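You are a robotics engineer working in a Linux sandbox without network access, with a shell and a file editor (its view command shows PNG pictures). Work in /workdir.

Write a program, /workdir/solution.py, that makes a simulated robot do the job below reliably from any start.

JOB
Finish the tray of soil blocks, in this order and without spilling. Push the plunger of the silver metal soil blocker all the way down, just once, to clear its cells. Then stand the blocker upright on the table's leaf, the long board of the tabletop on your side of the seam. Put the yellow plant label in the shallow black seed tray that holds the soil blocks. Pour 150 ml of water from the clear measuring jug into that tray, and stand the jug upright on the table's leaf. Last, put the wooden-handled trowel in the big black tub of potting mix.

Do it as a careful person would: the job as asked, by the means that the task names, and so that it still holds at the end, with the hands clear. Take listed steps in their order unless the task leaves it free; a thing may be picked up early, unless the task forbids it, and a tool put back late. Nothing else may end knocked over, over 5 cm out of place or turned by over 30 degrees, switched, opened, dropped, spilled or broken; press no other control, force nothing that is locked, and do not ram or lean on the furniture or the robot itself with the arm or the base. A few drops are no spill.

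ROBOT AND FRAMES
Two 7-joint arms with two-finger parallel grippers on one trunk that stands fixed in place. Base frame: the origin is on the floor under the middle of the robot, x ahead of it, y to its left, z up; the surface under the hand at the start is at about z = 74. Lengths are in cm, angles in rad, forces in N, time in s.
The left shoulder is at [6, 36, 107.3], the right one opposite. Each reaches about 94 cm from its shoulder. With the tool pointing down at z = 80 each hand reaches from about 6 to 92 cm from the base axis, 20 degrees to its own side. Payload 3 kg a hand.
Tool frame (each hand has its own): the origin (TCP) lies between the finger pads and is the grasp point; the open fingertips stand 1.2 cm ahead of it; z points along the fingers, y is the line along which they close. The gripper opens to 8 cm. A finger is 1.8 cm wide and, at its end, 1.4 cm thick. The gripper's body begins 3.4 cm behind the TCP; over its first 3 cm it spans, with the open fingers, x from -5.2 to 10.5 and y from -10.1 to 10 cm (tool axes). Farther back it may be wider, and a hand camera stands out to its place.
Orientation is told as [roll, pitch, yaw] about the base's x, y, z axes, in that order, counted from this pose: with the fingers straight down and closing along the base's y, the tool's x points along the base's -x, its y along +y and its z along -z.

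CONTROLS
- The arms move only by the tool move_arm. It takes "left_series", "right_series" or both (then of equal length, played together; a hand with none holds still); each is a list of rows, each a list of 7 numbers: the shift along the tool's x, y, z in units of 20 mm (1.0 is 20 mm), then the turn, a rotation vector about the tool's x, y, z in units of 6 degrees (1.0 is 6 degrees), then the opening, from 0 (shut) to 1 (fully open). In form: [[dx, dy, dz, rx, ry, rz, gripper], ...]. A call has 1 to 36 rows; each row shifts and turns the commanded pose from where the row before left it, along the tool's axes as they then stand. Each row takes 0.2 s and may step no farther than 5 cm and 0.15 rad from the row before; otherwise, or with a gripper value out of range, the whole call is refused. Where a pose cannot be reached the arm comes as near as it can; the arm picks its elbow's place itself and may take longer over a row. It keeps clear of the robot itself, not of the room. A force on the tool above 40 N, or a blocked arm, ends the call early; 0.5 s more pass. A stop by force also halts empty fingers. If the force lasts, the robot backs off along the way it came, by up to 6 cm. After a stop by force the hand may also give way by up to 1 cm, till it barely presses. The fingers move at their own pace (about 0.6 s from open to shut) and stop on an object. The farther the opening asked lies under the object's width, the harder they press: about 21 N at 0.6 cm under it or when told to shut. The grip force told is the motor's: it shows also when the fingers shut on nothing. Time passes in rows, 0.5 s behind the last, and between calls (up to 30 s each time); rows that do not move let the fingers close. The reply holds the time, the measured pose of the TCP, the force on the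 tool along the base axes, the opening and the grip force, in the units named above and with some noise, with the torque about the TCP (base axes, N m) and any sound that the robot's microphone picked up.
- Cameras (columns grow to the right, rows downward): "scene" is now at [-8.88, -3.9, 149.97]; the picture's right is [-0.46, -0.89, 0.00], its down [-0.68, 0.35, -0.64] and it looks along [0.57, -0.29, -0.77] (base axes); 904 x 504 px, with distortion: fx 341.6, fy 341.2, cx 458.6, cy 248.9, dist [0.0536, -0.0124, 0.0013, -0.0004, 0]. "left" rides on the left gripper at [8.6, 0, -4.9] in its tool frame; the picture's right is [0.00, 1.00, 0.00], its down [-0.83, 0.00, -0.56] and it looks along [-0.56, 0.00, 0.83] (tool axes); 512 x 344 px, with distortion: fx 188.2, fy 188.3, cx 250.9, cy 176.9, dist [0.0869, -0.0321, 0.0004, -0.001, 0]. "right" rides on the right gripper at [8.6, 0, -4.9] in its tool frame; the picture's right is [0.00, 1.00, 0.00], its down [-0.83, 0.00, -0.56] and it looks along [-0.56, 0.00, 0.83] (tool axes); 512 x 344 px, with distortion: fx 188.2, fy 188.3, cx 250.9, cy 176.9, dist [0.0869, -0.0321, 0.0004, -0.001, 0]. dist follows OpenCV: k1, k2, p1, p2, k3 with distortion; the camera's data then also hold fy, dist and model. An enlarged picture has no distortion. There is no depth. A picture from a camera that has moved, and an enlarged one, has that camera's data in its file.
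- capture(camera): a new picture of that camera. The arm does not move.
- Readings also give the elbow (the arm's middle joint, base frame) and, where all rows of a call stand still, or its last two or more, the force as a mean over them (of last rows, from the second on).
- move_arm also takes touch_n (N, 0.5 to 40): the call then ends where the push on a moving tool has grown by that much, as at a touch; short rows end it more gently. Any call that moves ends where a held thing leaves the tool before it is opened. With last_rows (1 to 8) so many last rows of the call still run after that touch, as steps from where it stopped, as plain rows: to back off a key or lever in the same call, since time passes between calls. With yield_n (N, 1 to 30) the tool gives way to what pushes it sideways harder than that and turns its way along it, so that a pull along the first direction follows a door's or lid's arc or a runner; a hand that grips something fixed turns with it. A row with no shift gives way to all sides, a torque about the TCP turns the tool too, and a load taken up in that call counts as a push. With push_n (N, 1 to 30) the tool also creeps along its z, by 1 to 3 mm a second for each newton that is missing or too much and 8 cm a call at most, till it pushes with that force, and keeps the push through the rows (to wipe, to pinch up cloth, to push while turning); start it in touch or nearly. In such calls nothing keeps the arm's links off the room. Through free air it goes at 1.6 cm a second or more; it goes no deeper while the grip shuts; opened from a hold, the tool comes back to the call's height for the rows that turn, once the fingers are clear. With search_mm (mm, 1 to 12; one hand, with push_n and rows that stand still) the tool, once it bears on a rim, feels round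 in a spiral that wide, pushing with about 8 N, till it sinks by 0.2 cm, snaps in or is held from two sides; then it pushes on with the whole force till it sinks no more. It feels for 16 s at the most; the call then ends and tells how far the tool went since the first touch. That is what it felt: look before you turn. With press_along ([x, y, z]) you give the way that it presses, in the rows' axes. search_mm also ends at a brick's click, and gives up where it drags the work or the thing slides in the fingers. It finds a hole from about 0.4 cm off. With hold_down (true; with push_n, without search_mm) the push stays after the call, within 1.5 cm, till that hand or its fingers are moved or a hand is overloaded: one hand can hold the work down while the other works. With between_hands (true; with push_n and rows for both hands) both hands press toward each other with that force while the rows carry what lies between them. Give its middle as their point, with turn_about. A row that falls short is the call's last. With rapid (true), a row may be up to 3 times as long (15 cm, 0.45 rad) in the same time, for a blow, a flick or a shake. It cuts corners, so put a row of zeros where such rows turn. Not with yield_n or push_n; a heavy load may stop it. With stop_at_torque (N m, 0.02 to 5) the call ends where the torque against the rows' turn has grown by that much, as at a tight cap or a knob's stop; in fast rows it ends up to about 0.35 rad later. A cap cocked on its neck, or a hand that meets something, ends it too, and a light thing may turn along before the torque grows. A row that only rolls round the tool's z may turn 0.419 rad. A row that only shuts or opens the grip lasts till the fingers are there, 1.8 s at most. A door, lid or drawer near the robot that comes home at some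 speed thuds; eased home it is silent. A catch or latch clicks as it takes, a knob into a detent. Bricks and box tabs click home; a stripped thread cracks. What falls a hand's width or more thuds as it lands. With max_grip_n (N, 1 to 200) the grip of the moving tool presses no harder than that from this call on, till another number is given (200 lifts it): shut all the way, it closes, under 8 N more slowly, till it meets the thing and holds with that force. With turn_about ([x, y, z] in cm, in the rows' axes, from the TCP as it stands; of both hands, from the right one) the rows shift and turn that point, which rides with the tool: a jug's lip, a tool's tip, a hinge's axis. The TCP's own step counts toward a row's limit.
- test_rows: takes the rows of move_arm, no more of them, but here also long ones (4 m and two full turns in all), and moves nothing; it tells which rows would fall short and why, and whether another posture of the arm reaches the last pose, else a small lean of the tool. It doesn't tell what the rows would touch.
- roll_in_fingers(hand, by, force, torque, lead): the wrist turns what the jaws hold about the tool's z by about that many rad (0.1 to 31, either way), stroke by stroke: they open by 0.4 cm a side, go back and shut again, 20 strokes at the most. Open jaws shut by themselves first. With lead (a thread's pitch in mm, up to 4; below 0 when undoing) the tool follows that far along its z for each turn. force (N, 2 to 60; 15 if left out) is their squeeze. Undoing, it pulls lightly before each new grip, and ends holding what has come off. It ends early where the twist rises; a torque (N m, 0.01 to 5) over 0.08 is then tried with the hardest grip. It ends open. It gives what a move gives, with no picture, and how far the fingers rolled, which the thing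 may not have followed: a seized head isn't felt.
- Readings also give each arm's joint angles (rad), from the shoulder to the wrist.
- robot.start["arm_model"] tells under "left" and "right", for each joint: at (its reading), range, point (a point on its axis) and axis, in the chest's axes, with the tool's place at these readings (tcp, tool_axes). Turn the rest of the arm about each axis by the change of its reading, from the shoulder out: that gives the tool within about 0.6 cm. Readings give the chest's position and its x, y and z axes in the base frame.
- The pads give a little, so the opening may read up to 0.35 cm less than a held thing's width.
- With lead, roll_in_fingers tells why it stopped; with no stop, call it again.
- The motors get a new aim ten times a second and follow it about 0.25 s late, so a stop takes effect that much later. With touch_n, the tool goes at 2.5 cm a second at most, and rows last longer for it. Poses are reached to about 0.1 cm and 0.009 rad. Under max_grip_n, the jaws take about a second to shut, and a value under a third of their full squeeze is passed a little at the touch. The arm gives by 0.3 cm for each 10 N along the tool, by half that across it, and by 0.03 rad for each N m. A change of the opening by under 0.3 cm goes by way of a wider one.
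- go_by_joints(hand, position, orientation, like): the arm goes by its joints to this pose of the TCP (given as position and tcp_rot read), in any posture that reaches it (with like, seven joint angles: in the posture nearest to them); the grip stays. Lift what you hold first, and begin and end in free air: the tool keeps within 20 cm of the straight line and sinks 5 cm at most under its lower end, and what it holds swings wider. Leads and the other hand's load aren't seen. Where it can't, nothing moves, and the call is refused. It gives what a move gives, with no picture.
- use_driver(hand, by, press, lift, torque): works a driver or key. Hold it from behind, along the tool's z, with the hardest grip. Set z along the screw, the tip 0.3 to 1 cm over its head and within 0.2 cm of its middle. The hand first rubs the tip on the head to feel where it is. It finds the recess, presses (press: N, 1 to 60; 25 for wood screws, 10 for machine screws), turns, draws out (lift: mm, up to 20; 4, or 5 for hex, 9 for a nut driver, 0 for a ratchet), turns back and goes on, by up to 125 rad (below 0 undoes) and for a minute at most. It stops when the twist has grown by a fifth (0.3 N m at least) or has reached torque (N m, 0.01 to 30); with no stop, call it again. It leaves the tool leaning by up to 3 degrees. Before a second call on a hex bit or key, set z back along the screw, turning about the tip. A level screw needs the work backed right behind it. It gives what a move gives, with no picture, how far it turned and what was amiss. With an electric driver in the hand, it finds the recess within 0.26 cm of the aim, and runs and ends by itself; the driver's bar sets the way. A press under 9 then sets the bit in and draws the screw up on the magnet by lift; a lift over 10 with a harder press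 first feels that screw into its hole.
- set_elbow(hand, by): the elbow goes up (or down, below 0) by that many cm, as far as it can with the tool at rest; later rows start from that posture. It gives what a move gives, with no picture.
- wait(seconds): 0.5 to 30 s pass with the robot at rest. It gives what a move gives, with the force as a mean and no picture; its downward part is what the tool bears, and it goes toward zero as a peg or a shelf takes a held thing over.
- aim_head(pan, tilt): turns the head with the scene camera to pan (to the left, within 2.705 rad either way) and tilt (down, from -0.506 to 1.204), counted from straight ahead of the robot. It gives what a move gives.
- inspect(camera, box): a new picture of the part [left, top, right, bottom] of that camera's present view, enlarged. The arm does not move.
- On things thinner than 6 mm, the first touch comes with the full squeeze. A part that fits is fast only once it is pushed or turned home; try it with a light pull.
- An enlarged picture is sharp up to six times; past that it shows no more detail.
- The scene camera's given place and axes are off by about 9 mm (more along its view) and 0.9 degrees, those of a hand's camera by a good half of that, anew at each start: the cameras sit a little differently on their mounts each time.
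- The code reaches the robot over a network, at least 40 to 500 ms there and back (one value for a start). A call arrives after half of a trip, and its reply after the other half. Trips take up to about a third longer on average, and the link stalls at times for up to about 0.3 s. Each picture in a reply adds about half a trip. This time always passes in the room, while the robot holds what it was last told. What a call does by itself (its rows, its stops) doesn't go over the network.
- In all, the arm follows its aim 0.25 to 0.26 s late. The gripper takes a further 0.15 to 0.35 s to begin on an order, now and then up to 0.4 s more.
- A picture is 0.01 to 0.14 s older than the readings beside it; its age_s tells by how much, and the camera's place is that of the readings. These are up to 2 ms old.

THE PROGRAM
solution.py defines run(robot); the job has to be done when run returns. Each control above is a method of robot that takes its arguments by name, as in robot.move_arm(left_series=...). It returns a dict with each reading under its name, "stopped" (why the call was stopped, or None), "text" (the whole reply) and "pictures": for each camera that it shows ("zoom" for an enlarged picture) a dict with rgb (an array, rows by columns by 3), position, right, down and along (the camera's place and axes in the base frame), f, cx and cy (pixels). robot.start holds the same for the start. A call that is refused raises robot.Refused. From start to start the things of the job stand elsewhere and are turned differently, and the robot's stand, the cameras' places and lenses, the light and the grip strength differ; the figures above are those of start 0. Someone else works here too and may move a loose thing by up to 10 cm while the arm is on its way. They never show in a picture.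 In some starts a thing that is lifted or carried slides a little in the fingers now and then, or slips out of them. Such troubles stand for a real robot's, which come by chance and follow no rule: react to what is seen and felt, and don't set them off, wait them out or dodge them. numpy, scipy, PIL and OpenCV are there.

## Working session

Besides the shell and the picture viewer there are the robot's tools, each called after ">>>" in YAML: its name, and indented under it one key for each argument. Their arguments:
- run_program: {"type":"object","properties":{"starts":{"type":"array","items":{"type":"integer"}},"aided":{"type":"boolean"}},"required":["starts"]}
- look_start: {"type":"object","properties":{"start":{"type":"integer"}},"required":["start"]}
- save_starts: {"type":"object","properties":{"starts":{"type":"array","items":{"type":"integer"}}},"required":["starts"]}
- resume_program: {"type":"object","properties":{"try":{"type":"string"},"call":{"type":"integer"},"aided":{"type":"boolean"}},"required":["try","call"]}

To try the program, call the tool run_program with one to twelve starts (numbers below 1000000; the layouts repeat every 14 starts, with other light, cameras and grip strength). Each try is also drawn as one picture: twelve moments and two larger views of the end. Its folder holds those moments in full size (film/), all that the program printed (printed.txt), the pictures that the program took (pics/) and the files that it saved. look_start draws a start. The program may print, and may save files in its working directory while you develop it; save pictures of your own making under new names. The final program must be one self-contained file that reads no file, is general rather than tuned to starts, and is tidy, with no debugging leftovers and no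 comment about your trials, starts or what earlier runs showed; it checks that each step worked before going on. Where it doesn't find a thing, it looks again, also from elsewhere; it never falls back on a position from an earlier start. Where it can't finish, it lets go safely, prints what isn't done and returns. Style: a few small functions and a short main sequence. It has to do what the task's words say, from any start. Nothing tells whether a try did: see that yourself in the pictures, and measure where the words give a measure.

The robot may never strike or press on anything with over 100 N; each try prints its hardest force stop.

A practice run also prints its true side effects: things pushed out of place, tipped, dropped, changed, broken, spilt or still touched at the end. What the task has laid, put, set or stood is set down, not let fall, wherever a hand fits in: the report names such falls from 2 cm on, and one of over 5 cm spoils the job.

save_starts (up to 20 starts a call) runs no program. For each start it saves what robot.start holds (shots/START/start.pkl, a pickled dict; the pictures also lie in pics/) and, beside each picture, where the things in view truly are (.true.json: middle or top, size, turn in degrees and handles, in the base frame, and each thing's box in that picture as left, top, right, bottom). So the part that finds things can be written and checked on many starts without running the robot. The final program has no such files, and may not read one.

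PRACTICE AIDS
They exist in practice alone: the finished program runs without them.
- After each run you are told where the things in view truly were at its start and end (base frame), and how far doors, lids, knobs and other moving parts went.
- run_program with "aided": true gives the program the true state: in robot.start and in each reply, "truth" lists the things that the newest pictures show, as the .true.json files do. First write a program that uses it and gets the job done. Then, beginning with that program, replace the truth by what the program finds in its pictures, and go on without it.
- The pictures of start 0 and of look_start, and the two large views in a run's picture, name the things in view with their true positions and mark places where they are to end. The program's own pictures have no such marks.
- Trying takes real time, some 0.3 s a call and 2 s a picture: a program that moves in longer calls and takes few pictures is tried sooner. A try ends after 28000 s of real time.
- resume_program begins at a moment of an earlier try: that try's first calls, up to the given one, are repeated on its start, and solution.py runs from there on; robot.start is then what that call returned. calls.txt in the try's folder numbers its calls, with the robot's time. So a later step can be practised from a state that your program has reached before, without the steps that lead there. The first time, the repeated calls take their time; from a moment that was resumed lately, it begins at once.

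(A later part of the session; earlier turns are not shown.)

```bash
cd /workdir; python3 -c "
import json,pickle
for i in range(20):
    s=pickle.load(open(f'shots/{i}/start.pkl','rb'))
    print('==',i,s['left_position'],s['right_position'],s['pictures']['scene']['position'],[v for k,v in s.items() if 'head' in k or 'chest' in k])
    t=json.load(open(f'shots/{i}/pics/000_scene.true.json'))
    for o in (t if isinstance(t,list) else t.get('things',t)): print('  ',o)
" | cut -c1-330 | head -150
```

```text
== 0 [57.51, 17.64, 119.86] [49.72, -27.77, 119.37] [ -8.88  -3.9  149.97] [[0.0, 0.01, 107.29], [[1.0, 0.0, 0.0], [0.0, 1.0, 0.0], [0.0, 0.0, 1.0]], [-0.478, 0.88]]
   {'name': 'soil blocker plunger', 'centre': [69.4, 1.8, 85.1], 'handles': [[69.3, 1.8, 100.2]], 'moves': 'slides', 'axis': [0.0, 0.0, -1.0], 'now': -0.0, 'shut_open': [0.0, 5.3], 'box': [282, 163, 326, 243]}
   {'name': 'soil blocker', 'centre': [69.3, 1.8, 83.2], 'size': [21.1, 5.4, 17.4], 'yaw': -180.0, 'tilt': 0, 'foot_top_z': [74.5, 91.9], 'box': [285, 173, 337, 264]}
   {'name': 'table leaf', 'top': [35.0, 20.0, 74.0], 'size': [26.0, 124.0], 'yaw': -180.0}
   {'name': 'plant label', 'centre': [27.6, 17.9, 74.1], 'size': [10.0, 1.8, 0.2], 'yaw': -97.0, 'tilt': 0, 'foot_top_z': [74.0, 74.2], 'box': [265, 386, 315, 409]}
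   {'name': 'seed tray', 'centre': [81.3, 1.0, 77.2], 'size': [54.3, 27.4, 6.4], 'yaw': 176.0, 'tilt': 0, 'foot_top_z': [74.0, 80.4], 'box': [251, 144, 373, 287]}
   {'name': 'measuring jug', 'centre': [35.0, -6.6, 81.2], 'size': [17.3, 12.0, 14.5], 'yaw': -108.0, 'tilt': 0, 'foot_top_z': [74.0, 88.5], 'handles': [[32.5, -14.2, 82.0]], 'box': [336, 268, 420, 340]}
   {'name': 'garden trowel', 'centre': [33.1, -34.7, 74.6], 'size': [6.2, 3.9, 30.0], 'yaw': -90.0, 'tilt': 84, 'foot_top_z': [71.1, 78.1], 'box': [460, 243, 523, 323]}
   {'name': 'mixing tub', 'centre': [79.9, -34.5, 81.8], 'size': [66.7, 50.7, 15.6], 'yaw': 178.0, 'tilt': 0, 'foot_top_z': [74.0, 89.6], 'box': [312, 84, 535, 249]}
== 1 [55.59, 22.84, 122.29] [52.09, -23.41, 119.35] [ -8.04  -2.05 150.15] [[-0.01, 0.01, 107.31], [[1.0, -0.0004, 0.0], [0.0004, 1.0, 0.0], [0.0, 0.0, 1.0]], [-0.241, 0.859]]
   {'name': 'soil blocker plunger', 'centre': [74.4, 6.8, 85.1], 'handles': [[74.3, 6.8, 100.2]], 'moves': 'slides', 'axis': [0.0, 0.0, -1.0], 'now': -0.0, 'shut_open': [0.0, 5.3], 'box': [363, 155, 385, 224]}
   {'name': 'soil blocker', 'centre': [74.3, 6.8, 83.2], 'size': [21.1, 5.4, 17.4], 'yaw': -180.0, 'tilt': 0, 'foot_top_z': [74.5, 91.9], 'box': [366, 165, 392, 243]}
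   {'name': 'table leaf', 'top': [40.0, 25.0, 74.0], 'size': [26.0, 124.0], 'yaw': 180.0}
   {'name': 'plant label', 'centre': [43.2, 42.0, 74.1], 'size': [10.0, 1.8, 0.2], 'yaw': 59.0, 'tilt': 0, 'foot_top_z': [74.0, 74.2], 'box': [235, 318, 269, 333]}
   {'name': 'seed tray', 'centre': [86.3, 6.0, 77.2], 'size': [54.3, 27.4, 6.4], 'yaw': 176.0, 'tilt': 0, 'foot_top_z': [74.0, 80.4], 'box': [331, 147, 422, 257]}
   {'name': 'measuring jug', 'centre': [32.8, -16.0, 81.2], 'size': [17.3, 12.0, 14.5], 'yaw': 171.0, 'tilt': 0, 'foot_top_z': [74.0, 88.5], 'handles': [[24.9, -14.7, 82.0]], 'box': [452, 258, 501, 338]}
   {'name': 'garden trowel', 'centre': [38.1, -29.7, 74.6], 'size': [6.2, 3.9, 30.0], 'yaw': -90.0, 'tilt': 84, 'foot_top_z': [71.1, 78.1], 'box': [496, 251, 541, 334]}
   {'name': 'mixing tub', 'centre': [84.9, -29.5, 81.8], 'size': [66.7, 50.7, 15.6], 'yaw': 178.0, 'tilt': 0, 'foot_top_z': [74.0, 89.6], 'box': [398, 109, 580, 245]}
== 2 [57.46, 29.42, 124.08] [48.58, -19.93, 127.02] [ -7.44   0.29 150.68] [[-0.01, 0.0, 107.29], [[1.0, 0.0, 0.0], [0.0, 1.0, 0.0], [0.0, 0.0, 1.0]], [0.033, 0.799]]
   {'name': 'soil blocker plunger', 'centre': [74.4, 11.8, 85.1], 'handles': [[74.3, 11.8, 100.2]], 'moves': 'slides', 'axis': [0.0, 0.0, -1.0], 'now': -0.0, 'shut_open': [0.0, 5.3], 'box': [415, 142, 428, 227]}
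   {'name': 'soil blocker', 'centre': [74.3, 11.8, 83.2], 'size': [21.1, 5.4, 17.4], 'yaw': -180.0, 'tilt': 0, 'foot_top_z': [74.5, 91.9], 'box': [407, 155, 436, 250]}
   {'name': 'table leaf', 'top': [40.0, 30.0, 74.0], 'size': [26.0, 124.0], 'yaw': -180.0}
   {'name': 'plant label', 'centre': [42.5, 42.6, 74.1], 'size': [10.0, 1.8, 0.2], 'yaw': -55.0, 'tilt': 0, 'foot_top_z': [74.0, 74.2], 'box': [253, 309, 300, 332]}
   {'name': 'seed tray', 'centre': [86.3, 11.0, 77.2], 'size': [54.3, 27.4, 6.4], 'yaw': 176.0, 'tilt': 0, 'foot_top_z': [74.0, 80.4], 'box': [360, 135, 469, 265]}
   {'name': 'measuring jug', 'centre': [33.1, -7.5, 81.2], 'size': [17.3, 12.0, 14.5], 'yaw': 0.0, 'tilt': 0, 'foot_top_z': [74.0, 88.5], 'handles': [[41.1, -7.5, 82.0]], 'box': [472, 296, 538, 394]}
   {'name': 'garden trowel', 'centre': [38.1, -24.7, 74.6], 'size': [6.2, 3.9, 30.0], 'yaw': -90.0, 'tilt': 84, 'foot_top_z': [71.1, 78.1], 'box': [557, 290, 601, 411]}
   {'name': 'mixing tub', 'centre': [84.9, -24.5, 81.8], 'size': [66.7, 50.7, 15.6], 'yaw': 178.0, 'tilt': 0, 'foot_top_z': [74.0, 89.6], 'box': [456, 103, 690, 275]}
== 3 [57.61, 28.47, 124.38] [62.35, -20.81, 124.61] [ -9.05  -3.22 149.41] [[-0.0, -0.0, 107.3], [[1.0, -0.0004, 0.0], [0.0004, 1.0, 0.0], [0.0, 0.0, 1.0]], [-0.414, 0.948]]
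   {'name': 'soil blocker plunger', 'centre': [69.4, 11.8, 85.1], 'handles': [[69.3, 11.8, 100.2]], 'moves': 'slides', 'axis': [0.0, 0.0, -1.0], 'now': -0.0, 'shut_open': [0.0, 5.3], 'box': [271, 142, 314, 218]}
   {'name': 'soil blocker', 'centre': [69.3, 11.8, 83.2], 'size': [21.1, 5.4, 17.4], 'yaw': -180.0, 'tilt': 0, 'foot_top_z': [74.5, 91.9], 'box': [278, 151, 326, 241]}
   {'name': 'table leaf', 'top': [35.0, 30.0, 74.0], 'size': [26.0, 124.0], 'yaw': 180.0}
   {'name': 'plant label', 'centre': [31.2, 12.2, 74.1], 'size': [10.0, 1.8, 0.2], 'yaw': -89.0, 'tilt': 0, 'foot_top_z': [74.0, 74.2], 'box': [313, 316, 355, 335]}
   {'name': 'seed tray', 'centre': [81.3, 11.0, 77.2], 'size': [54.3, 27.4, 6.4], 'yaw': 176.0, 'tilt': 0, 'foot_top_z': [74.0, 80.4], 'box': [251, 125, 360, 261]}
   {'name': 'measuring jug', 'centre': [28.9, -9.2, 81.2], 'size': [17.3, 12.0, 14.5], 'yaw': -40.0, 'tilt': 0, 'foot_top_z': [74.0, 88.5], 'handles': [[35.1, -14.3, 82.0]], 'box': [383, 250, 438, 326]}
   {'name': 'garden trowel', 'centre': [33.1, -24.7, 74.6], 'size': [6.2, 3.9, 30.0], 'yaw': -90.0, 'tilt': 84, 'foot_top_z': [71.1, 78.1], 'box': [445, 231, 496, 314]}
   {'name': 'mixing tub', 'centre': [79.9, -24.5, 81.8], 'size': [66.7, 50.7, 15.6], 'yaw': 178.0, 'tilt': 0, 'foot_top_z': [74.0, 89.6], 'box': [314, 70, 522, 232]}
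== 4 [48.72, 33.15, 126.06] [47.0, -12.01, 123.89] [ -7.29  -1.21 151.06] [[0.0, 0.0, 107.31], [[1.0, 0.0, 0.0], [0.0, 1.0, 0.0], [0.0, 0.0, 1.0]], [-0.133, 0.756]]
   {'name': 'soil blocker plunger', 'centre': [69.4, 11.8, 85.1], 'handles': [[69.3, 11.8, 100.2]], 'moves': 'slides', 'axis': [0.0, 0.0, -1.0], 'now': -0.0, 'shut_open': [0.0, 5.3], 'box': [379, 193, 396, 258]}
   {'name': 'soil blocker', 'centre': [69.3, 11.8, 83.2], 'size': [21.1, 5.4, 17.4], 'yaw': -180.0, 'tilt': 0, 'foot_top_z': [74.5, 91.9], 'box': [379, 201, 401, 277]}
   {'name': 'table leaf', 'top': [35.0, 30.0, 74.0], 'size': [26.0, 124.0], 'yaw': -180.0}
   {'name': 'plant label', 'centre': [39.9, 41.8, 74.1], 'size': [10.0, 1.8, 0.2], 'yaw': 127.0, 'tilt': 0, 'foot_top_z': [74.0, 74.2], 'box': [257, 332, 297, 359]}
   {'name': 'seed tray', 'centre': [81.3, 11.0, 77.2], 'size': [54.3, 27.4, 6.4], 'yaw': 176.0, 'tilt': 0, 'foot_top_z': [74.0, 80.4], 'box': [341, 185, 430, 289]}
   {'name': 'measuring jug', 'centre': [32.5, 14.4, 81.2], 'size': [17.3, 12.0, 14.5], 'yaw': 21.0, 'tilt': 0, 'foot_top_z': [74.0, 88.5], 'handles': [[40.0, 17.2, 82.0]], 'box': [342, 305, 400, 382]}
   {'name': 'garden trowel', 'centre': [33.1, -24.7, 74.6], 'size': [6.2, 3.9, 30.0], 'yaw': -90.0, 'tilt': 84, 'foot_top_z': [71.1, 78.1], 'box': [502, 295, 543, 392]}
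   {'name': 'mixing tub', 'centre': [79.9, -24.5, 81.8], 'size': [66.7, 50.7, 15.6], 'yaw': 178.0, 'tilt': 0, 'foot_top_z': [74.0, 89.6], 'box': [418, 155, 592, 286]}
== 5 [58.3, 27.7, 128.59] [45.63, -23.71, 119.18] [ -8.07  -2.58 150.3 ] [[-0.01, 0.0, 107.31], [[1.0, -0.0004, 0.0], [0.0004, 1.0, 0.0], [0.0, 0.0, 1.0]], [-0.3, 0.841]]
   {'name': 'soil blocker plunger', 'centre': [74.4, 6.8, 85.1], 'handles': [[74.3, 6.8, 100.2]], 'moves': 'slides', 'axis': [0.0, 0.0, -1.0], 'now': -0.0, 'shut_open': [0.0, 5.3], 'box': [318, 142, 350, 225]}
   {'name': 'soil blocker', 'centre': [74.3, 6.8, 83.2], 'size': [21.1, 5.4, 17.4], 'yaw': -180.0, 'tilt': 0, 'foot_top_z': [74.5, 91.9], 'box': [323, 154, 360, 247]}
   {'name': 'table leaf', 'top': [40.0, 25.0, 74.0], 'size': [26.0, 124.0], 'yaw': 180.0}
   {'name': 'plant label', 'centre': [37.6, 27.0, 74.1], 'size': [10.0, 1.8, 0.2], 'yaw': 118.0, 'tilt': 0, 'foot_top_z': [74.0, 74.2], 'box': [245, 343, 291, 378]}
   {'name': 'seed tray', 'centre': [86.3, 6.0, 77.2], 'size': [54.3, 27.4, 6.4], 'yaw': 176.0, 'tilt': 0, 'foot_top_z': [74.0, 80.4], 'box': [286, 130, 396, 265]}
   {'name': 'measuring jug', 'centre': [33.0, 1.7, 81.2], 'size': [17.3, 12.0, 14.5], 'yaw': 143.0, 'tilt': 0, 'foot_top_z': [74.0, 88.5], 'handles': [[26.7, 6.6, 82.0]], 'box': [349, 276, 413, 372]}
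   {'name': 'garden trowel', 'centre': [38.1, -29.7, 74.6], 'size': [6.2, 3.9, 30.0], 'yaw': -90.0, 'tilt': 84, 'foot_top_z': [71.1, 78.1], 'box': [483, 247, 539, 339]}
   {'name': 'mixing tub', 'centre': [84.9, -29.5, 81.8], 'size': [66.7, 50.7, 15.6], 'yaw': 178.0, 'tilt': 0, 'foot_top_z': [74.0, 89.6], 'box': [359, 89, 574, 243]}
== 6 [44.92, 27.81, 118.58] [52.28, -13.9, 118.49] [ -8.08  -1.56 149.95] [[0.02, -0.01, 107.3], [[1.0, -0.0004, 0.0], [0.0004, 1.0, 0.0], [0.0, 0.0, 1.0]], [-0.185, 0.881]]
   {'name': 'soil blocker plunger', 'centre': [74.4, 11.8, 85.1], 'handles': [[74.3, 11.8, 100.2]], 'moves': 'slides', 'axis': [0.0, 0.0, -1.0], 'now': -0.0, 'shut_open': [0.0, 5.3], 'box': [332, 113, 358, 201]}
   {'name': 'soil blocker', 'centre': [74.3, 11.8, 83.2], 'size': [21.1, 5.4, 17.4], 'yaw': -180.0, 'tilt': 0, 'foot_top_z': [74.5, 91.9], 'box': [337, 126, 369, 226]}
   {'name': 'table leaf', 'top': [40.0, 30.0, 74.0], 'size': [26.0, 124.0], 'yaw': 180.0}
   {'name': 'plant label', 'centre': [35.2, 43.9, 74.1], 'size': [10.0, 1.8, 0.2], 'yaw': -9.0, 'tilt': 0, 'foot_top_z': [74.0, 74.2], 'box': [186, 334, 212, 382]}
   {'name': 'seed tray', 'centre': [86.3, 11.0, 77.2], 'size': [54.3, 27.4, 6.4], 'yaw': 176.0, 'tilt': 0, 'foot_top_z': [74.0, 80.4], 'box': [291, 103, 408, 243]}
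   {'name': 'measuring jug', 'centre': [36.0, 1.4, 81.2], 'size': [17.3, 12.0, 14.5], 'yaw': 68.0, 'tilt': 0, 'foot_top_z': [74.0, 88.5], 'handles': [[39.0, 8.9, 82.0]], 'box': [360, 258, 447, 342]}
   {'name': 'garden trowel', 'centre': [38.1, -24.7, 74.6], 'size': [6.2, 3.9, 30.0], 'yaw': -90.0, 'tilt': 84, 'foot_top_z': [71.1, 78.1], 'box': [501, 242, 551, 350]}
   {'name': 'mixing tub', 'centre': [84.9, -24.5, 81.8], 'size': [66.7, 50.7, 15.6], 'yaw': 178.0, 'tilt': 0, 'foot_top_z': [74.0, 89.6], 'box': [385, 56, 612, 232]}
== 7 [57.49, 36.95, 121.06] [49.65, -15.97, 119.27] [ -7.82  -1.47 150.29] [[0.01, 0.0, 107.3], [[1.0, -0.0004, 0.0], [0.0004, 1.0, 0.0], [0.0, 0.0, 1.0]], [-0.171, 0.843]]
   {'name': 'soil blocker plunger', 'centre': [69.4, 11.8, 85.1], 'handles': [[69.3, 11.8, 100.2]], 'moves': 'slides', 'axis': [0.0, 0.0, -1.0], 'now': -0.0, 'shut_open': [0.0, 5.3], 'box': [341, 140, 368, 228]}
   {'name': 'soil blocker', 'centre': [69.3, 11.8, 83.2], 'size': [21.1, 5.4, 17.4], 'yaw': -180.0, 'tilt': 0, 'foot_top_z': [74.5, 91.9], 'box': [344, 152, 376, 253]}
   {'name': 'table leaf', 'top': [35.0, 30.0, 74.0], 'size': [26.0, 124.0], 'yaw': 180.0}
   {'name': 'plant label', 'centre': [48.1, 33.3, 74.1], 'size': [10.0, 1.8, 0.2], 'yaw': 174.0, 'tilt': 0, 'foot_top_z': [74.0, 74.2], 'box': [261, 288, 278, 325]}
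   {'name': 'seed tray', 'centre': [81.3, 11.0, 77.2], 'size': [54.3, 27.4, 6.4], 'yaw': 176.0, 'tilt': 0, 'foot_top_z': [74.0, 80.4], 'box': [297, 128, 414, 269]}
   {'name': 'measuring jug', 'centre': [29.2, -9.2, 81.2], 'size': [17.3, 12.0, 14.5], 'yaw': -10.0, 'tilt': 0, 'foot_top_z': [74.0, 88.5], 'handles': [[37.2, -10.5, 82.0]], 'box': [435, 281, 501, 378]}
   {'name': 'garden trowel', 'centre': [33.1, -24.7, 74.6], 'size': [6.2, 3.9, 30.0], 'yaw': -90.0, 'tilt': 84, 'foot_top_z': [71.1, 78.1], 'box': [509, 269, 562, 384]}
   {'name': 'mixing tub', 'centre': [79.9, -24.5, 81.8], 'size': [66.7, 50.7, 15.6], 'yaw': 178.0, 'tilt': 0, 'foot_top_z': [74.0, 89.6], 'box': [392, 82, 622, 259]}
== 8 [49.84, 21.87, 129.19] [55.77, -22.67, 129.02] [ -8.09  -2.02 150.08] [[-0.01, 0.02, 107.31], [[1.0, -0.0004, 0.0], [0.0004, 1.0, 0.0], [0.0, 0.0, 1.0]], [-0.239, 0.867]]
   {'name': 'soil blocker plunger', 'centre': [69.4, 6.8, 85.1], 'handles': [[69.3, 6.8, 100.2]], 'moves': 'slides', 'axis': [0.0, 0.0, -1.0], 'now': -0.0, 'shut_open': [0.0, 5.3], 'box': [334, 128, 364, 222]}
   {'name': 'soil blocker', 'centre': [69.3, 6.8, 83.2], 'size': [21.1, 5.4, 17.4], 'yaw': -180.0, 'tilt': 0, 'foot_top_z': [74.5, 91.9], 'box': [336, 139, 372, 247]}
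   {'name': 'table leaf', 'top': [35.0, 25.0, 74.0], 'size': [26.0, 124.0], 'yaw': 180.0}
   {'name': 'plant label', 'centre': [36.8, 38.7, 74.1], 'size': [10.0, 1.8, 0.2], 'yaw': -80.0, 'tilt': 0, 'foot_top_z': [74.0, 74.2], 'box': [175, 349, 232, 373]}
   {'name': 'seed tray', 'centre': [81.3, 6.0, 77.2], 'size': [54.3, 27.4, 6.4], 'yaw': 176.0, 'tilt': 0, 'foot_top_z': [74.0, 80.4], 'box': [290, 113, 413, 264]}
   {'name': 'measuring jug', 'centre': [28.8, -15.7, 81.2], 'size': [17.3, 12.0, 14.5], 'yaw': 98.0, 'tilt': 0, 'foot_top_z': [74.0, 88.5], 'handles': [[27.7, -7.7, 82.0]], 'box': [439, 275, 527, 362]}
   {'name': 'garden trowel', 'centre': [33.1, -29.7, 74.6], 'size': [6.2, 3.9, 30.0], 'yaw': -90.0, 'tilt': 84, 'foot_top_z': [71.1, 78.1], 'box': [513, 257, 572, 372]}
   {'name': 'mixing tub', 'centre': [79.9, -29.5, 81.8], 'size': [66.7, 50.7, 15.6], 'yaw': 178.0, 'tilt': 0, 'foot_top_z': [74.0, 89.6], 'box': [381, 61, 626, 249]}
== 9 [52.05, 27.91, 126.68] [51.1, -18.74, 120.19] [ -9.13  -3.26 149.34] [[-0.0, 0.0, 107.3], [[1.0, -0.0004, 0.0], [0.0004, 1.0, 0.0], [0.0, 0.0, 1.0]], [-0.422, 0.956]]
   {'name': 'soil blocker plunger', 'centre': [69.4, 11.8, 85.1], 'handles': [[69.3, 11.8, 100.2]], 'moves': 'slides', 'axis': [0.0, 0.0, -1.0], 'now': -0.0, 'shut_open': [0.0, 5.3], 'box': [268, 141, 314, 217]}
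   {'name': 'soil blocker', 'centre': [69.3, 11.8, 83.2], 'size': [21.1, 5.4, 17.4], 'yaw': -180.0, 'tilt': 0, 'foot_top_z': [74.5, 91.9], 'box': [277, 151, 327, 240]}
   {'name': 'table leaf', 'top': [35.0, 30.0, 74.0], 'size': [26.0, 124.0], 'yaw': 180.0}
   {'name': 'plant label', 'centre': [42.2, 26.1, 74.1], 'size': [10.0, 1.8, 0.2], 'yaw': -116.0, 'tilt': 0, 'foot_top_z': [74.0, 74.2], 'box': [252, 305, 292, 313]}
   {'name': 'seed tray', 'centre': [81.3, 11.0, 77.2], 'size': [54.3, 27.4, 6.4], 'yaw': 176.0, 'tilt': 0, 'foot_top_z': [74.0, 80.4], 'box': [253, 125, 360, 261]}
   {'name': 'measuring jug', 'centre': [32.4, -8.9, 81.2], 'size': [17.3, 12.0, 14.5], 'yaw': -59.0, 'tilt': 0, 'foot_top_z': [74.0, 88.5], 'handles': [[36.6, -15.8, 82.0]], 'box': [375, 239, 435, 311]}
   {'name': 'garden trowel', 'centre': [33.1, -24.7, 74.6], 'size': [6.2, 3.9, 30.0], 'yaw': -90.0, 'tilt': 84, 'foot_top_z': [71.1, 78.1], 'box': [444, 228, 496, 309]}
   {'name': 'mixing tub', 'centre': [79.9, -24.5, 81.8], 'size': [66.7, 50.7, 15.6], 'yaw': 178.0, 'tilt': 0, 'foot_top_z': [74.0, 89.6], 'box': [312, 67, 519, 230]}
== 10 [48.94, 31.03, 123.3] [60.47, -13.59, 120.11] [ -8.     0.86 149.93] [[-0.01, 0.0, 107.31], [[1.0, -0.0004, 0.0], [0.0004, 1.0, 0.0], [0.0, 0.0, 1.0]], [0.101, 0.885]]
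   {'name': 'soil blocker plunger', 'centre': [69.4, 16.8, 85.1], 'handles': [[69.3, 16.8, 100.2]], 'moves': 'slides', 'axis': [0.0, 0.0, -1.0], 'now': -0.0, 'shut_open': [0.0, 5.3], 'box': [427, 118, 440, 203]}
   {'name': 'soil blocker', 'centre': [69.3, 16.8, 83.2], 'size': [21.1, 5.4, 17.4], 'yaw': -180.0, 'tilt': 0, 'foot_top_z': [74.5, 91.9], 'box': [418, 130, 451, 227]}
   {'name': 'table leaf', 'top': [35.0, 35.0, 74.0], 'size': [26.0, 124.0], 'yaw': 180.0}
   {'name': 'plant label', 'centre': [36.5, 47.3, 74.1], 'size': [10.0, 1.8, 0.2], 'yaw': -179.0, 'tilt': 0, 'foot_top_z': [74.0, 74.2], 'box': [280, 273, 300, 309]}
   {'name': 'seed tray', 'centre': [81.3, 16.0, 77.2], 'size': [54.3, 27.4, 6.4], 'yaw': 176.0, 'tilt': 0, 'foot_top_z': [74.0, 80.4], 'box': [373, 109, 484, 243]}
   {'name': 'measuring jug', 'centre': [27.6, 7.2, 81.2], 'size': [17.3, 12.0, 14.5], 'yaw': -103.0, 'tilt': 0, 'foot_top_z': [74.0, 88.5], 'handles': [[25.7, -0.7, 82.0]], 'box': [408, 278, 495, 360]}
   {'name': 'garden trowel', 'centre': [33.1, -19.7, 74.6], 'size': [6.2, 3.9, 30.0], 'yaw': -90.0, 'tilt': 84, 'foot_top_z': [71.1, 78.1], 'box': [560, 273, 594, 396]}
   {'name': 'mixing tub', 'centre': [79.9, -19.5, 81.8], 'size': [66.7, 50.7, 15.6], 'yaw': 178.0, 'tilt': 0, 'foot_top_z': [74.0, 89.6], 'box': [465, 77, 704, 261]}
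== 11 [49.86, 39.16, 119.61] [55.37, -8.32, 120.84] [ -8.02   0.74 149.89] [[-0.0, 0.0, 107.31], [[1.0, 0.0, 0.0], [0.0, 1.0, 0.0], [0.0, 0.0, 1.0]], [0.089, 0.89]]
   {'name': 'soil blocker plunger', 'centre': [69.4, 21.8, 85.1], 'handles': [[69.3, 21.8, 100.2]], 'moves': 'slides', 'axis': [0.0, 0.0, -1.0], 'now': -0.0, 'shut_open': [0.0, 5.3], 'box': [384, 99, 404, 195]}
   {'name': 'soil blocker', 'centre': [69.3, 21.8, 83.2], 'size': [21.1, 5.4, 17.4], 'yaw': -180.0, 'tilt': 0, 'foot_top_z': [74.5, 91.9], 'box': [378, 113, 418, 222]}
   {'name': 'table leaf', 'top': [35.0, 40.0, 74.0], 'size': [26.0, 124.0], 'yaw': -180.0}
   {'name': 'plant label', 'centre': [22.7, 23.3, 74.1], 'size': [10.0, 1.8, 0.2], 'yaw': 72.0, 'tilt': 0, 'foot_top_z': [74.0, 74.2], 'box': [328, 353, 376, 377]}
   {'name': 'seed tray', 'centre': [81.3, 21.0, 77.2], 'size': [54.3, 27.4, 6.4], 'yaw': 176.0, 'tilt': 0, 'foot_top_z': [74.0, 80.4], 'box': [327, 89, 454, 238]}
   {'name': 'measuring jug', 'centre': [26.5, 1.3, 81.2], 'size': [17.3, 12.0, 14.5], 'yaw': 121.0, 'tilt': 0, 'foot_top_z': [74.0, 88.5], 'handles': [[22.4, 8.2, 82.0]], 'box': [423, 286, 517, 378]}
   {'name': 'garden trowel', 'centre': [33.1, -14.7, 74.6], 'size': [6.2, 3.9, 30.0], 'yaw': -90.0, 'tilt': 84, 'foot_top_z': [71.1, 78.1], 'box': [533, 270, 567, 404]}
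   {'name': 'mixing tub', 'centre': [79.9, -14.5, 81.8], 'size': [66.7, 50.7, 15.6], 'yaw': 178.0, 'tilt': 0, 'foot_top_z': [74.0, 89.6], 'box': [427, 54, 685, 256]}
== 12 [52.79, 37.7, 118.81] [46.51, -13.86, 126.9] [ -7.88   0.32 150.04] [[0.02, 0.0, 107.29], [[1.0, 0.0, 0.0], [0.0, 1.0, 0.0], [0.0, 0.0, 1.0]], [0.038, 0.873]]
   {'name': 'soil blocker plunger', 'centre': [69.4, 11.8, 85.1], 'handles': [[69.3, 11.8, 100.2]], 'moves': 'slides', 'axis': [0.0, 0.0, -1.0], 'now': -0.0, 'shut_open': [0.0, 5.3], 'box': [421, 144, 433, 216]}
   {'name': 'soil blocker', 'centre': [69.3, 11.8, 83.2], 'size': [21.1, 5.4, 17.4], 'yaw': -180.0, 'tilt': 0, 'foot_top_z': [74.5, 91.9], 'box': [417, 155, 441, 236]}
   {'name': 'table leaf', 'top': [35.0, 30.0, 74.0], 'size': [26.0, 124.0], 'yaw': -180.0}
   {'name': 'plant label', 'centre': [47.3, 40.0, 74.1], 'size': [10.0, 1.8, 0.2], 'yaw': -150.0, 'tilt': 0, 'foot_top_z': [74.0, 74.2], 'box': [324, 255, 337, 279]}
   {'name': 'seed tray', 'centre': [81.3, 11.0, 77.2], 'size': [54.3, 27.4, 6.4], 'yaw': 176.0, 'tilt': 0, 'foot_top_z': [74.0, 80.4], 'box': [378, 137, 469, 249]}
   {'name': 'measuring jug', 'centre': [31.1, 8.3, 81.2], 'size': [17.3, 12.0, 14.5], 'yaw': -95.0, 'tilt': 0, 'foot_top_z': [74.0, 88.5], 'handles': [[30.3, 0.3, 82.0]], 'box': [391, 267, 466, 336]}
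   {'name': 'garden trowel', 'centre': [33.1, -24.7, 74.6], 'size': [6.2, 3.9, 30.0], 'yaw': -90.0, 'tilt': 84, 'foot_top_z': [71.1, 78.1], 'box': [542, 269, 577, 372]}
   {'name': 'mixing tub', 'centre': [79.9, -24.5, 81.8], 'size': [66.7, 50.7, 15.6], 'yaw': 178.0, 'tilt': 0, 'foot_top_z': [74.0, 89.6], 'box': [459, 110, 655, 258]}
== 13 [63.29, 19.13, 121.12] [60.32, -23.2, 119.25] [ -8.68  -3.14 149.79] [[0.0, -0.01, 107.29], [[1.0, -0.0004, 0.0], [0.0004, 1.0, 0.0], [0.0, 0.0, 1.0]], [-0.387, 0.902]]
   {'name': 'soil blocker plunger', 'centre': [74.4, 6.8, 85.1], 'handles': [[74.3, 6.8, 100.2]], 'moves': 'slides', 'axis': [0.0, 0.0, -1.0], 'now': -0.0, 'shut_open': [0.0, 5.3], 'box': [312, 144, 327, 174]}
   {'name': 'soil blocker', 'centre': [74.3, 6.8, 83.2], 'size': [21.1, 5.4, 17.4], 'yaw': -180.0, 'tilt': 0, 'foot_top_z': [74.5, 91.9], 'box': [316, 153, 356, 235]}
   {'name': 'table leaf', 'top': [40.0, 25.0, 74.0], 'size': [26.0, 124.0], 'yaw': 180.0}
   {'name': 'plant label', 'centre': [32.2, 24.1, 74.1], 'size': [10.0, 1.8, 0.2], 'yaw': -178.0, 'tilt': 0, 'foot_top_z': [74.0, 74.2], 'box': [295, 331, 307, 369]}
   {'name': 'seed tray', 'centre': [86.3, 6.0, 77.2], 'size': [54.3, 27.4, 6.4], 'yaw': 176.0, 'tilt': 0, 'foot_top_z': [74.0, 80.4], 'box': [292, 133, 388, 252]}
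   {'name': 'measuring jug', 'centre': [37.5, -7.7, 81.2], 'size': [17.3, 12.0, 14.5], 'yaw': 29.0, 'tilt': 0, 'foot_top_z': [74.0, 88.5], 'handles': [[44.5, -3.8, 82.0]], 'box': [387, 242, 440, 307]}
   {'name': 'garden trowel', 'centre': [38.1, -29.7, 74.6], 'size': [6.2, 3.9, 30.0], 'yaw': -90.0, 'tilt': 84, 'foot_top_z': [71.1, 78.1], 'box': [465, 227, 514, 300]}
   {'name': 'mixing tub', 'centre': [84.9, -29.5, 81.8], 'size': [66.7, 50.7, 15.6], 'yaw': 178.0, 'tilt': 0, 'foot_top_z': [74.0, 89.6], 'box': [346, 84, 537, 228]}
== 14 [48.95, 20.06, 126.66] [49.61, -27.19, 128.64] [ -8.19  -3.54 150.65] [[0.01, -0.01, 107.31], [[1.0, 0.0, 0.0], [0.0, 1.0, 0.0], [0.0, 0.0, 1.0]], [-0.407, 0.803]]
   {'name': 'soil blocker plunger', 'centre': [69.4, 1.8, 85.1], 'handles': [[69.3, 1.8, 100.2]], 'moves': 'slides', 'axis': [0.0, 0.0, -1.0], 'now': -0.0, 'shut_open': [0.0, 5.3], 'box': [303, 177, 341, 259]}
   {'name': 'soil blocker', 'centre': [69.3, 1.8, 83.2], 'size': [21.1, 5.4, 17.4], 'yaw': -180.0, 'tilt': 0, 'foot_top_z': [74.5, 91.9], 'box': [305, 187, 350, 282]}
   {'name': 'table leaf', 'top': [35.0, 20.0, 74.0], 'size': [26.0, 124.0], 'yaw': -180.0}
   {'name': 'plant label', 'centre': [27.6, 17.9, 74.1], 'size': [10.0, 1.8, 0.2], 'yaw': -97.0, 'tilt': 0, 'foot_top_z': [74.0, 74.2], 'box': [260, 411, 314, 433]}
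   {'name': 'seed tray', 'centre': [81.3, 1.0, 77.2], 'size': [54.3, 27.4, 6.4], 'yaw': 176.0, 'tilt': 0, 'foot_top_z': [74.0, 80.4], 'box': [274, 162, 388, 304]}
   {'name': 'measuring jug', 'centre': [35.0, -6.6, 81.2], 'size': [17.3, 12.0, 14.5], 'yaw': -108.0, 'tilt': 0, 'foot_top_z': [74.0, 88.5], 'handles': [[32.5, -14.2, 82.0]], 'box': [344, 289, 432, 368]}
   {'name': 'garden trowel', 'centre': [33.1, -34.7, 74.6], 'size': [6.2, 3.9, 30.0], 'yaw': -90.0, 'tilt': 84, 'foot_top_z': [71.1, 78.1], 'box': [478, 270, 543, 360]}
   {'name': 'mixing tub', 'centre': [79.9, -34.5, 81.8], 'size': [66.7, 50.7, 15.6], 'yaw': 178.0, 'tilt': 0, 'foot_top_z': [74.0, 89.6], 'box': [337, 108, 561, 272]}
== 15 [63.02, 27.66, 125.48] [52.5, -23.61, 120.91] [ -8.39   0.59 149.41] [[0.01, -0.01, 107.3], [[1.0, -0.0004, 0.0], [0.0004, 1.0, 0.0], [0.0, 0.0, 1.0]], [0.073, 0.948]]
   {'name': 'soil blocker plunger', 'centre': [74.4, 6.8, 85.1], 'handles': [[74.3, 6.8, 100.2]], 'moves': 'slides', 'axis': [0.0, 0.0, -1.0], 'now': -0.0, 'shut_open': [0.0, 5.3], 'box': [452, 107, 461, 180]}
   {'name': 'soil blocker', 'centre': [74.3, 6.8, 83.2], 'size': [21.1, 5.4, 17.4], 'yaw': -180.0, 'tilt': 0, 'foot_top_z': [74.5, 91.9], 'box': [444, 118, 465, 199]}
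   {'name': 'table leaf', 'top': [40.0, 25.0, 74.0], 'size': [26.0, 124.0], 'yaw': 180.0}
   {'name': 'plant label', 'centre': [43.2, 42.0, 74.1], 'size': [10.0, 1.8, 0.2], 'yaw': 59.0, 'tilt': 0, 'foot_top_z': [74.0, 74.2], 'box': [316, 241, 342, 259]}
   {'name': 'seed tray', 'centre': [86.3, 6.0, 77.2], 'size': [54.3, 27.4, 6.4], 'yaw': 176.0, 'tilt': 0, 'foot_top_z': [74.0, 80.4], 'box': [406, 102, 494, 213]}
   {'name': 'measuring jug', 'centre': [32.8, -16.0, 81.2], 'size': [17.3, 12.0, 14.5], 'yaw': 171.0, 'tilt': 0, 'foot_top_z': [74.0, 88.5], 'handles': [[24.9, -14.7, 82.0]], 'box': [512, 232, 568, 314]}
   {'name': 'garden trowel', 'centre': [38.1, -29.7, 74.6], 'size': [6.2, 3.9, 30.0], 'yaw': -90.0, 'tilt': 84, 'foot_top_z': [71.1, 78.1], 'box': [564, 233, 599, 325]}
   {'name': 'mixing tub', 'centre': [84.9, -29.5, 81.8], 'size': [66.7, 50.7, 15.6], 'yaw': 178.0, 'tilt': 0, 'foot_top_z': [74.0, 89.6], 'box': [486, 72, 681, 222]}
== 16 [51.64, 24.46, 125.84] [56.7, -22.39, 119.15] [-8.5300e+00 -5.0000e-02  1.4924e+02] [[0.02, 0.01, 107.3], [[1.0, -0.0004, 0.0], [0.0004, 1.0, 0.0], [0.0, 0.0, 1.0]], [-0.007, 0.969]]
   {'name': 'soil blocker plunger', 'centre': [74.4, 11.8, 85.1], 'handles': [[74.3, 11.8, 100.2]], 'moves': 'slides', 'axis': [0.0, 0.0, -1.0], 'now': -0.0, 'shut_open': [0.0, 5.3], 'box': [412, 112, 425, 184]}
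   {'name': 'soil blocker', 'centre': [74.3, 11.8, 83.2], 'size': [21.1, 5.4, 17.4], 'yaw': -180.0, 'tilt': 0, 'foot_top_z': [74.5, 91.9], 'box': [409, 124, 431, 202]}
   {'name': 'table leaf', 'top': [40.0, 30.0, 74.0], 'size': [26.0, 124.0], 'yaw': 180.0}
   {'name': 'plant label', 'centre': [42.5, 42.6, 74.1], 'size': [10.0, 1.8, 0.2], 'yaw': -55.0, 'tilt': 0, 'foot_top_z': [74.0, 74.2], 'box': [295, 250, 329, 267]}
   {'name': 'seed tray', 'centre': [86.3, 11.0, 77.2], 'size': [54.3, 27.4, 6.4], 'yaw': 176.0, 'tilt': 0, 'foot_top_z': [74.0, 80.4], 'box': [372, 107, 458, 214]}
```

```bash
cd /workdir; mkdir -p v; python3 -c "
from PIL import Image
for g in range(3):
    im=Image.new('RGB',(904*2,504*3))
    for k in range(6):
        i=g*6+k
        im.paste(Image.open(f'shots/{i}/pics/000_scene.png'),((k%2)*904,(k//2)*504))
    im.save(f'v/scenes{g}.png')
"
```

```text
(no output)
```

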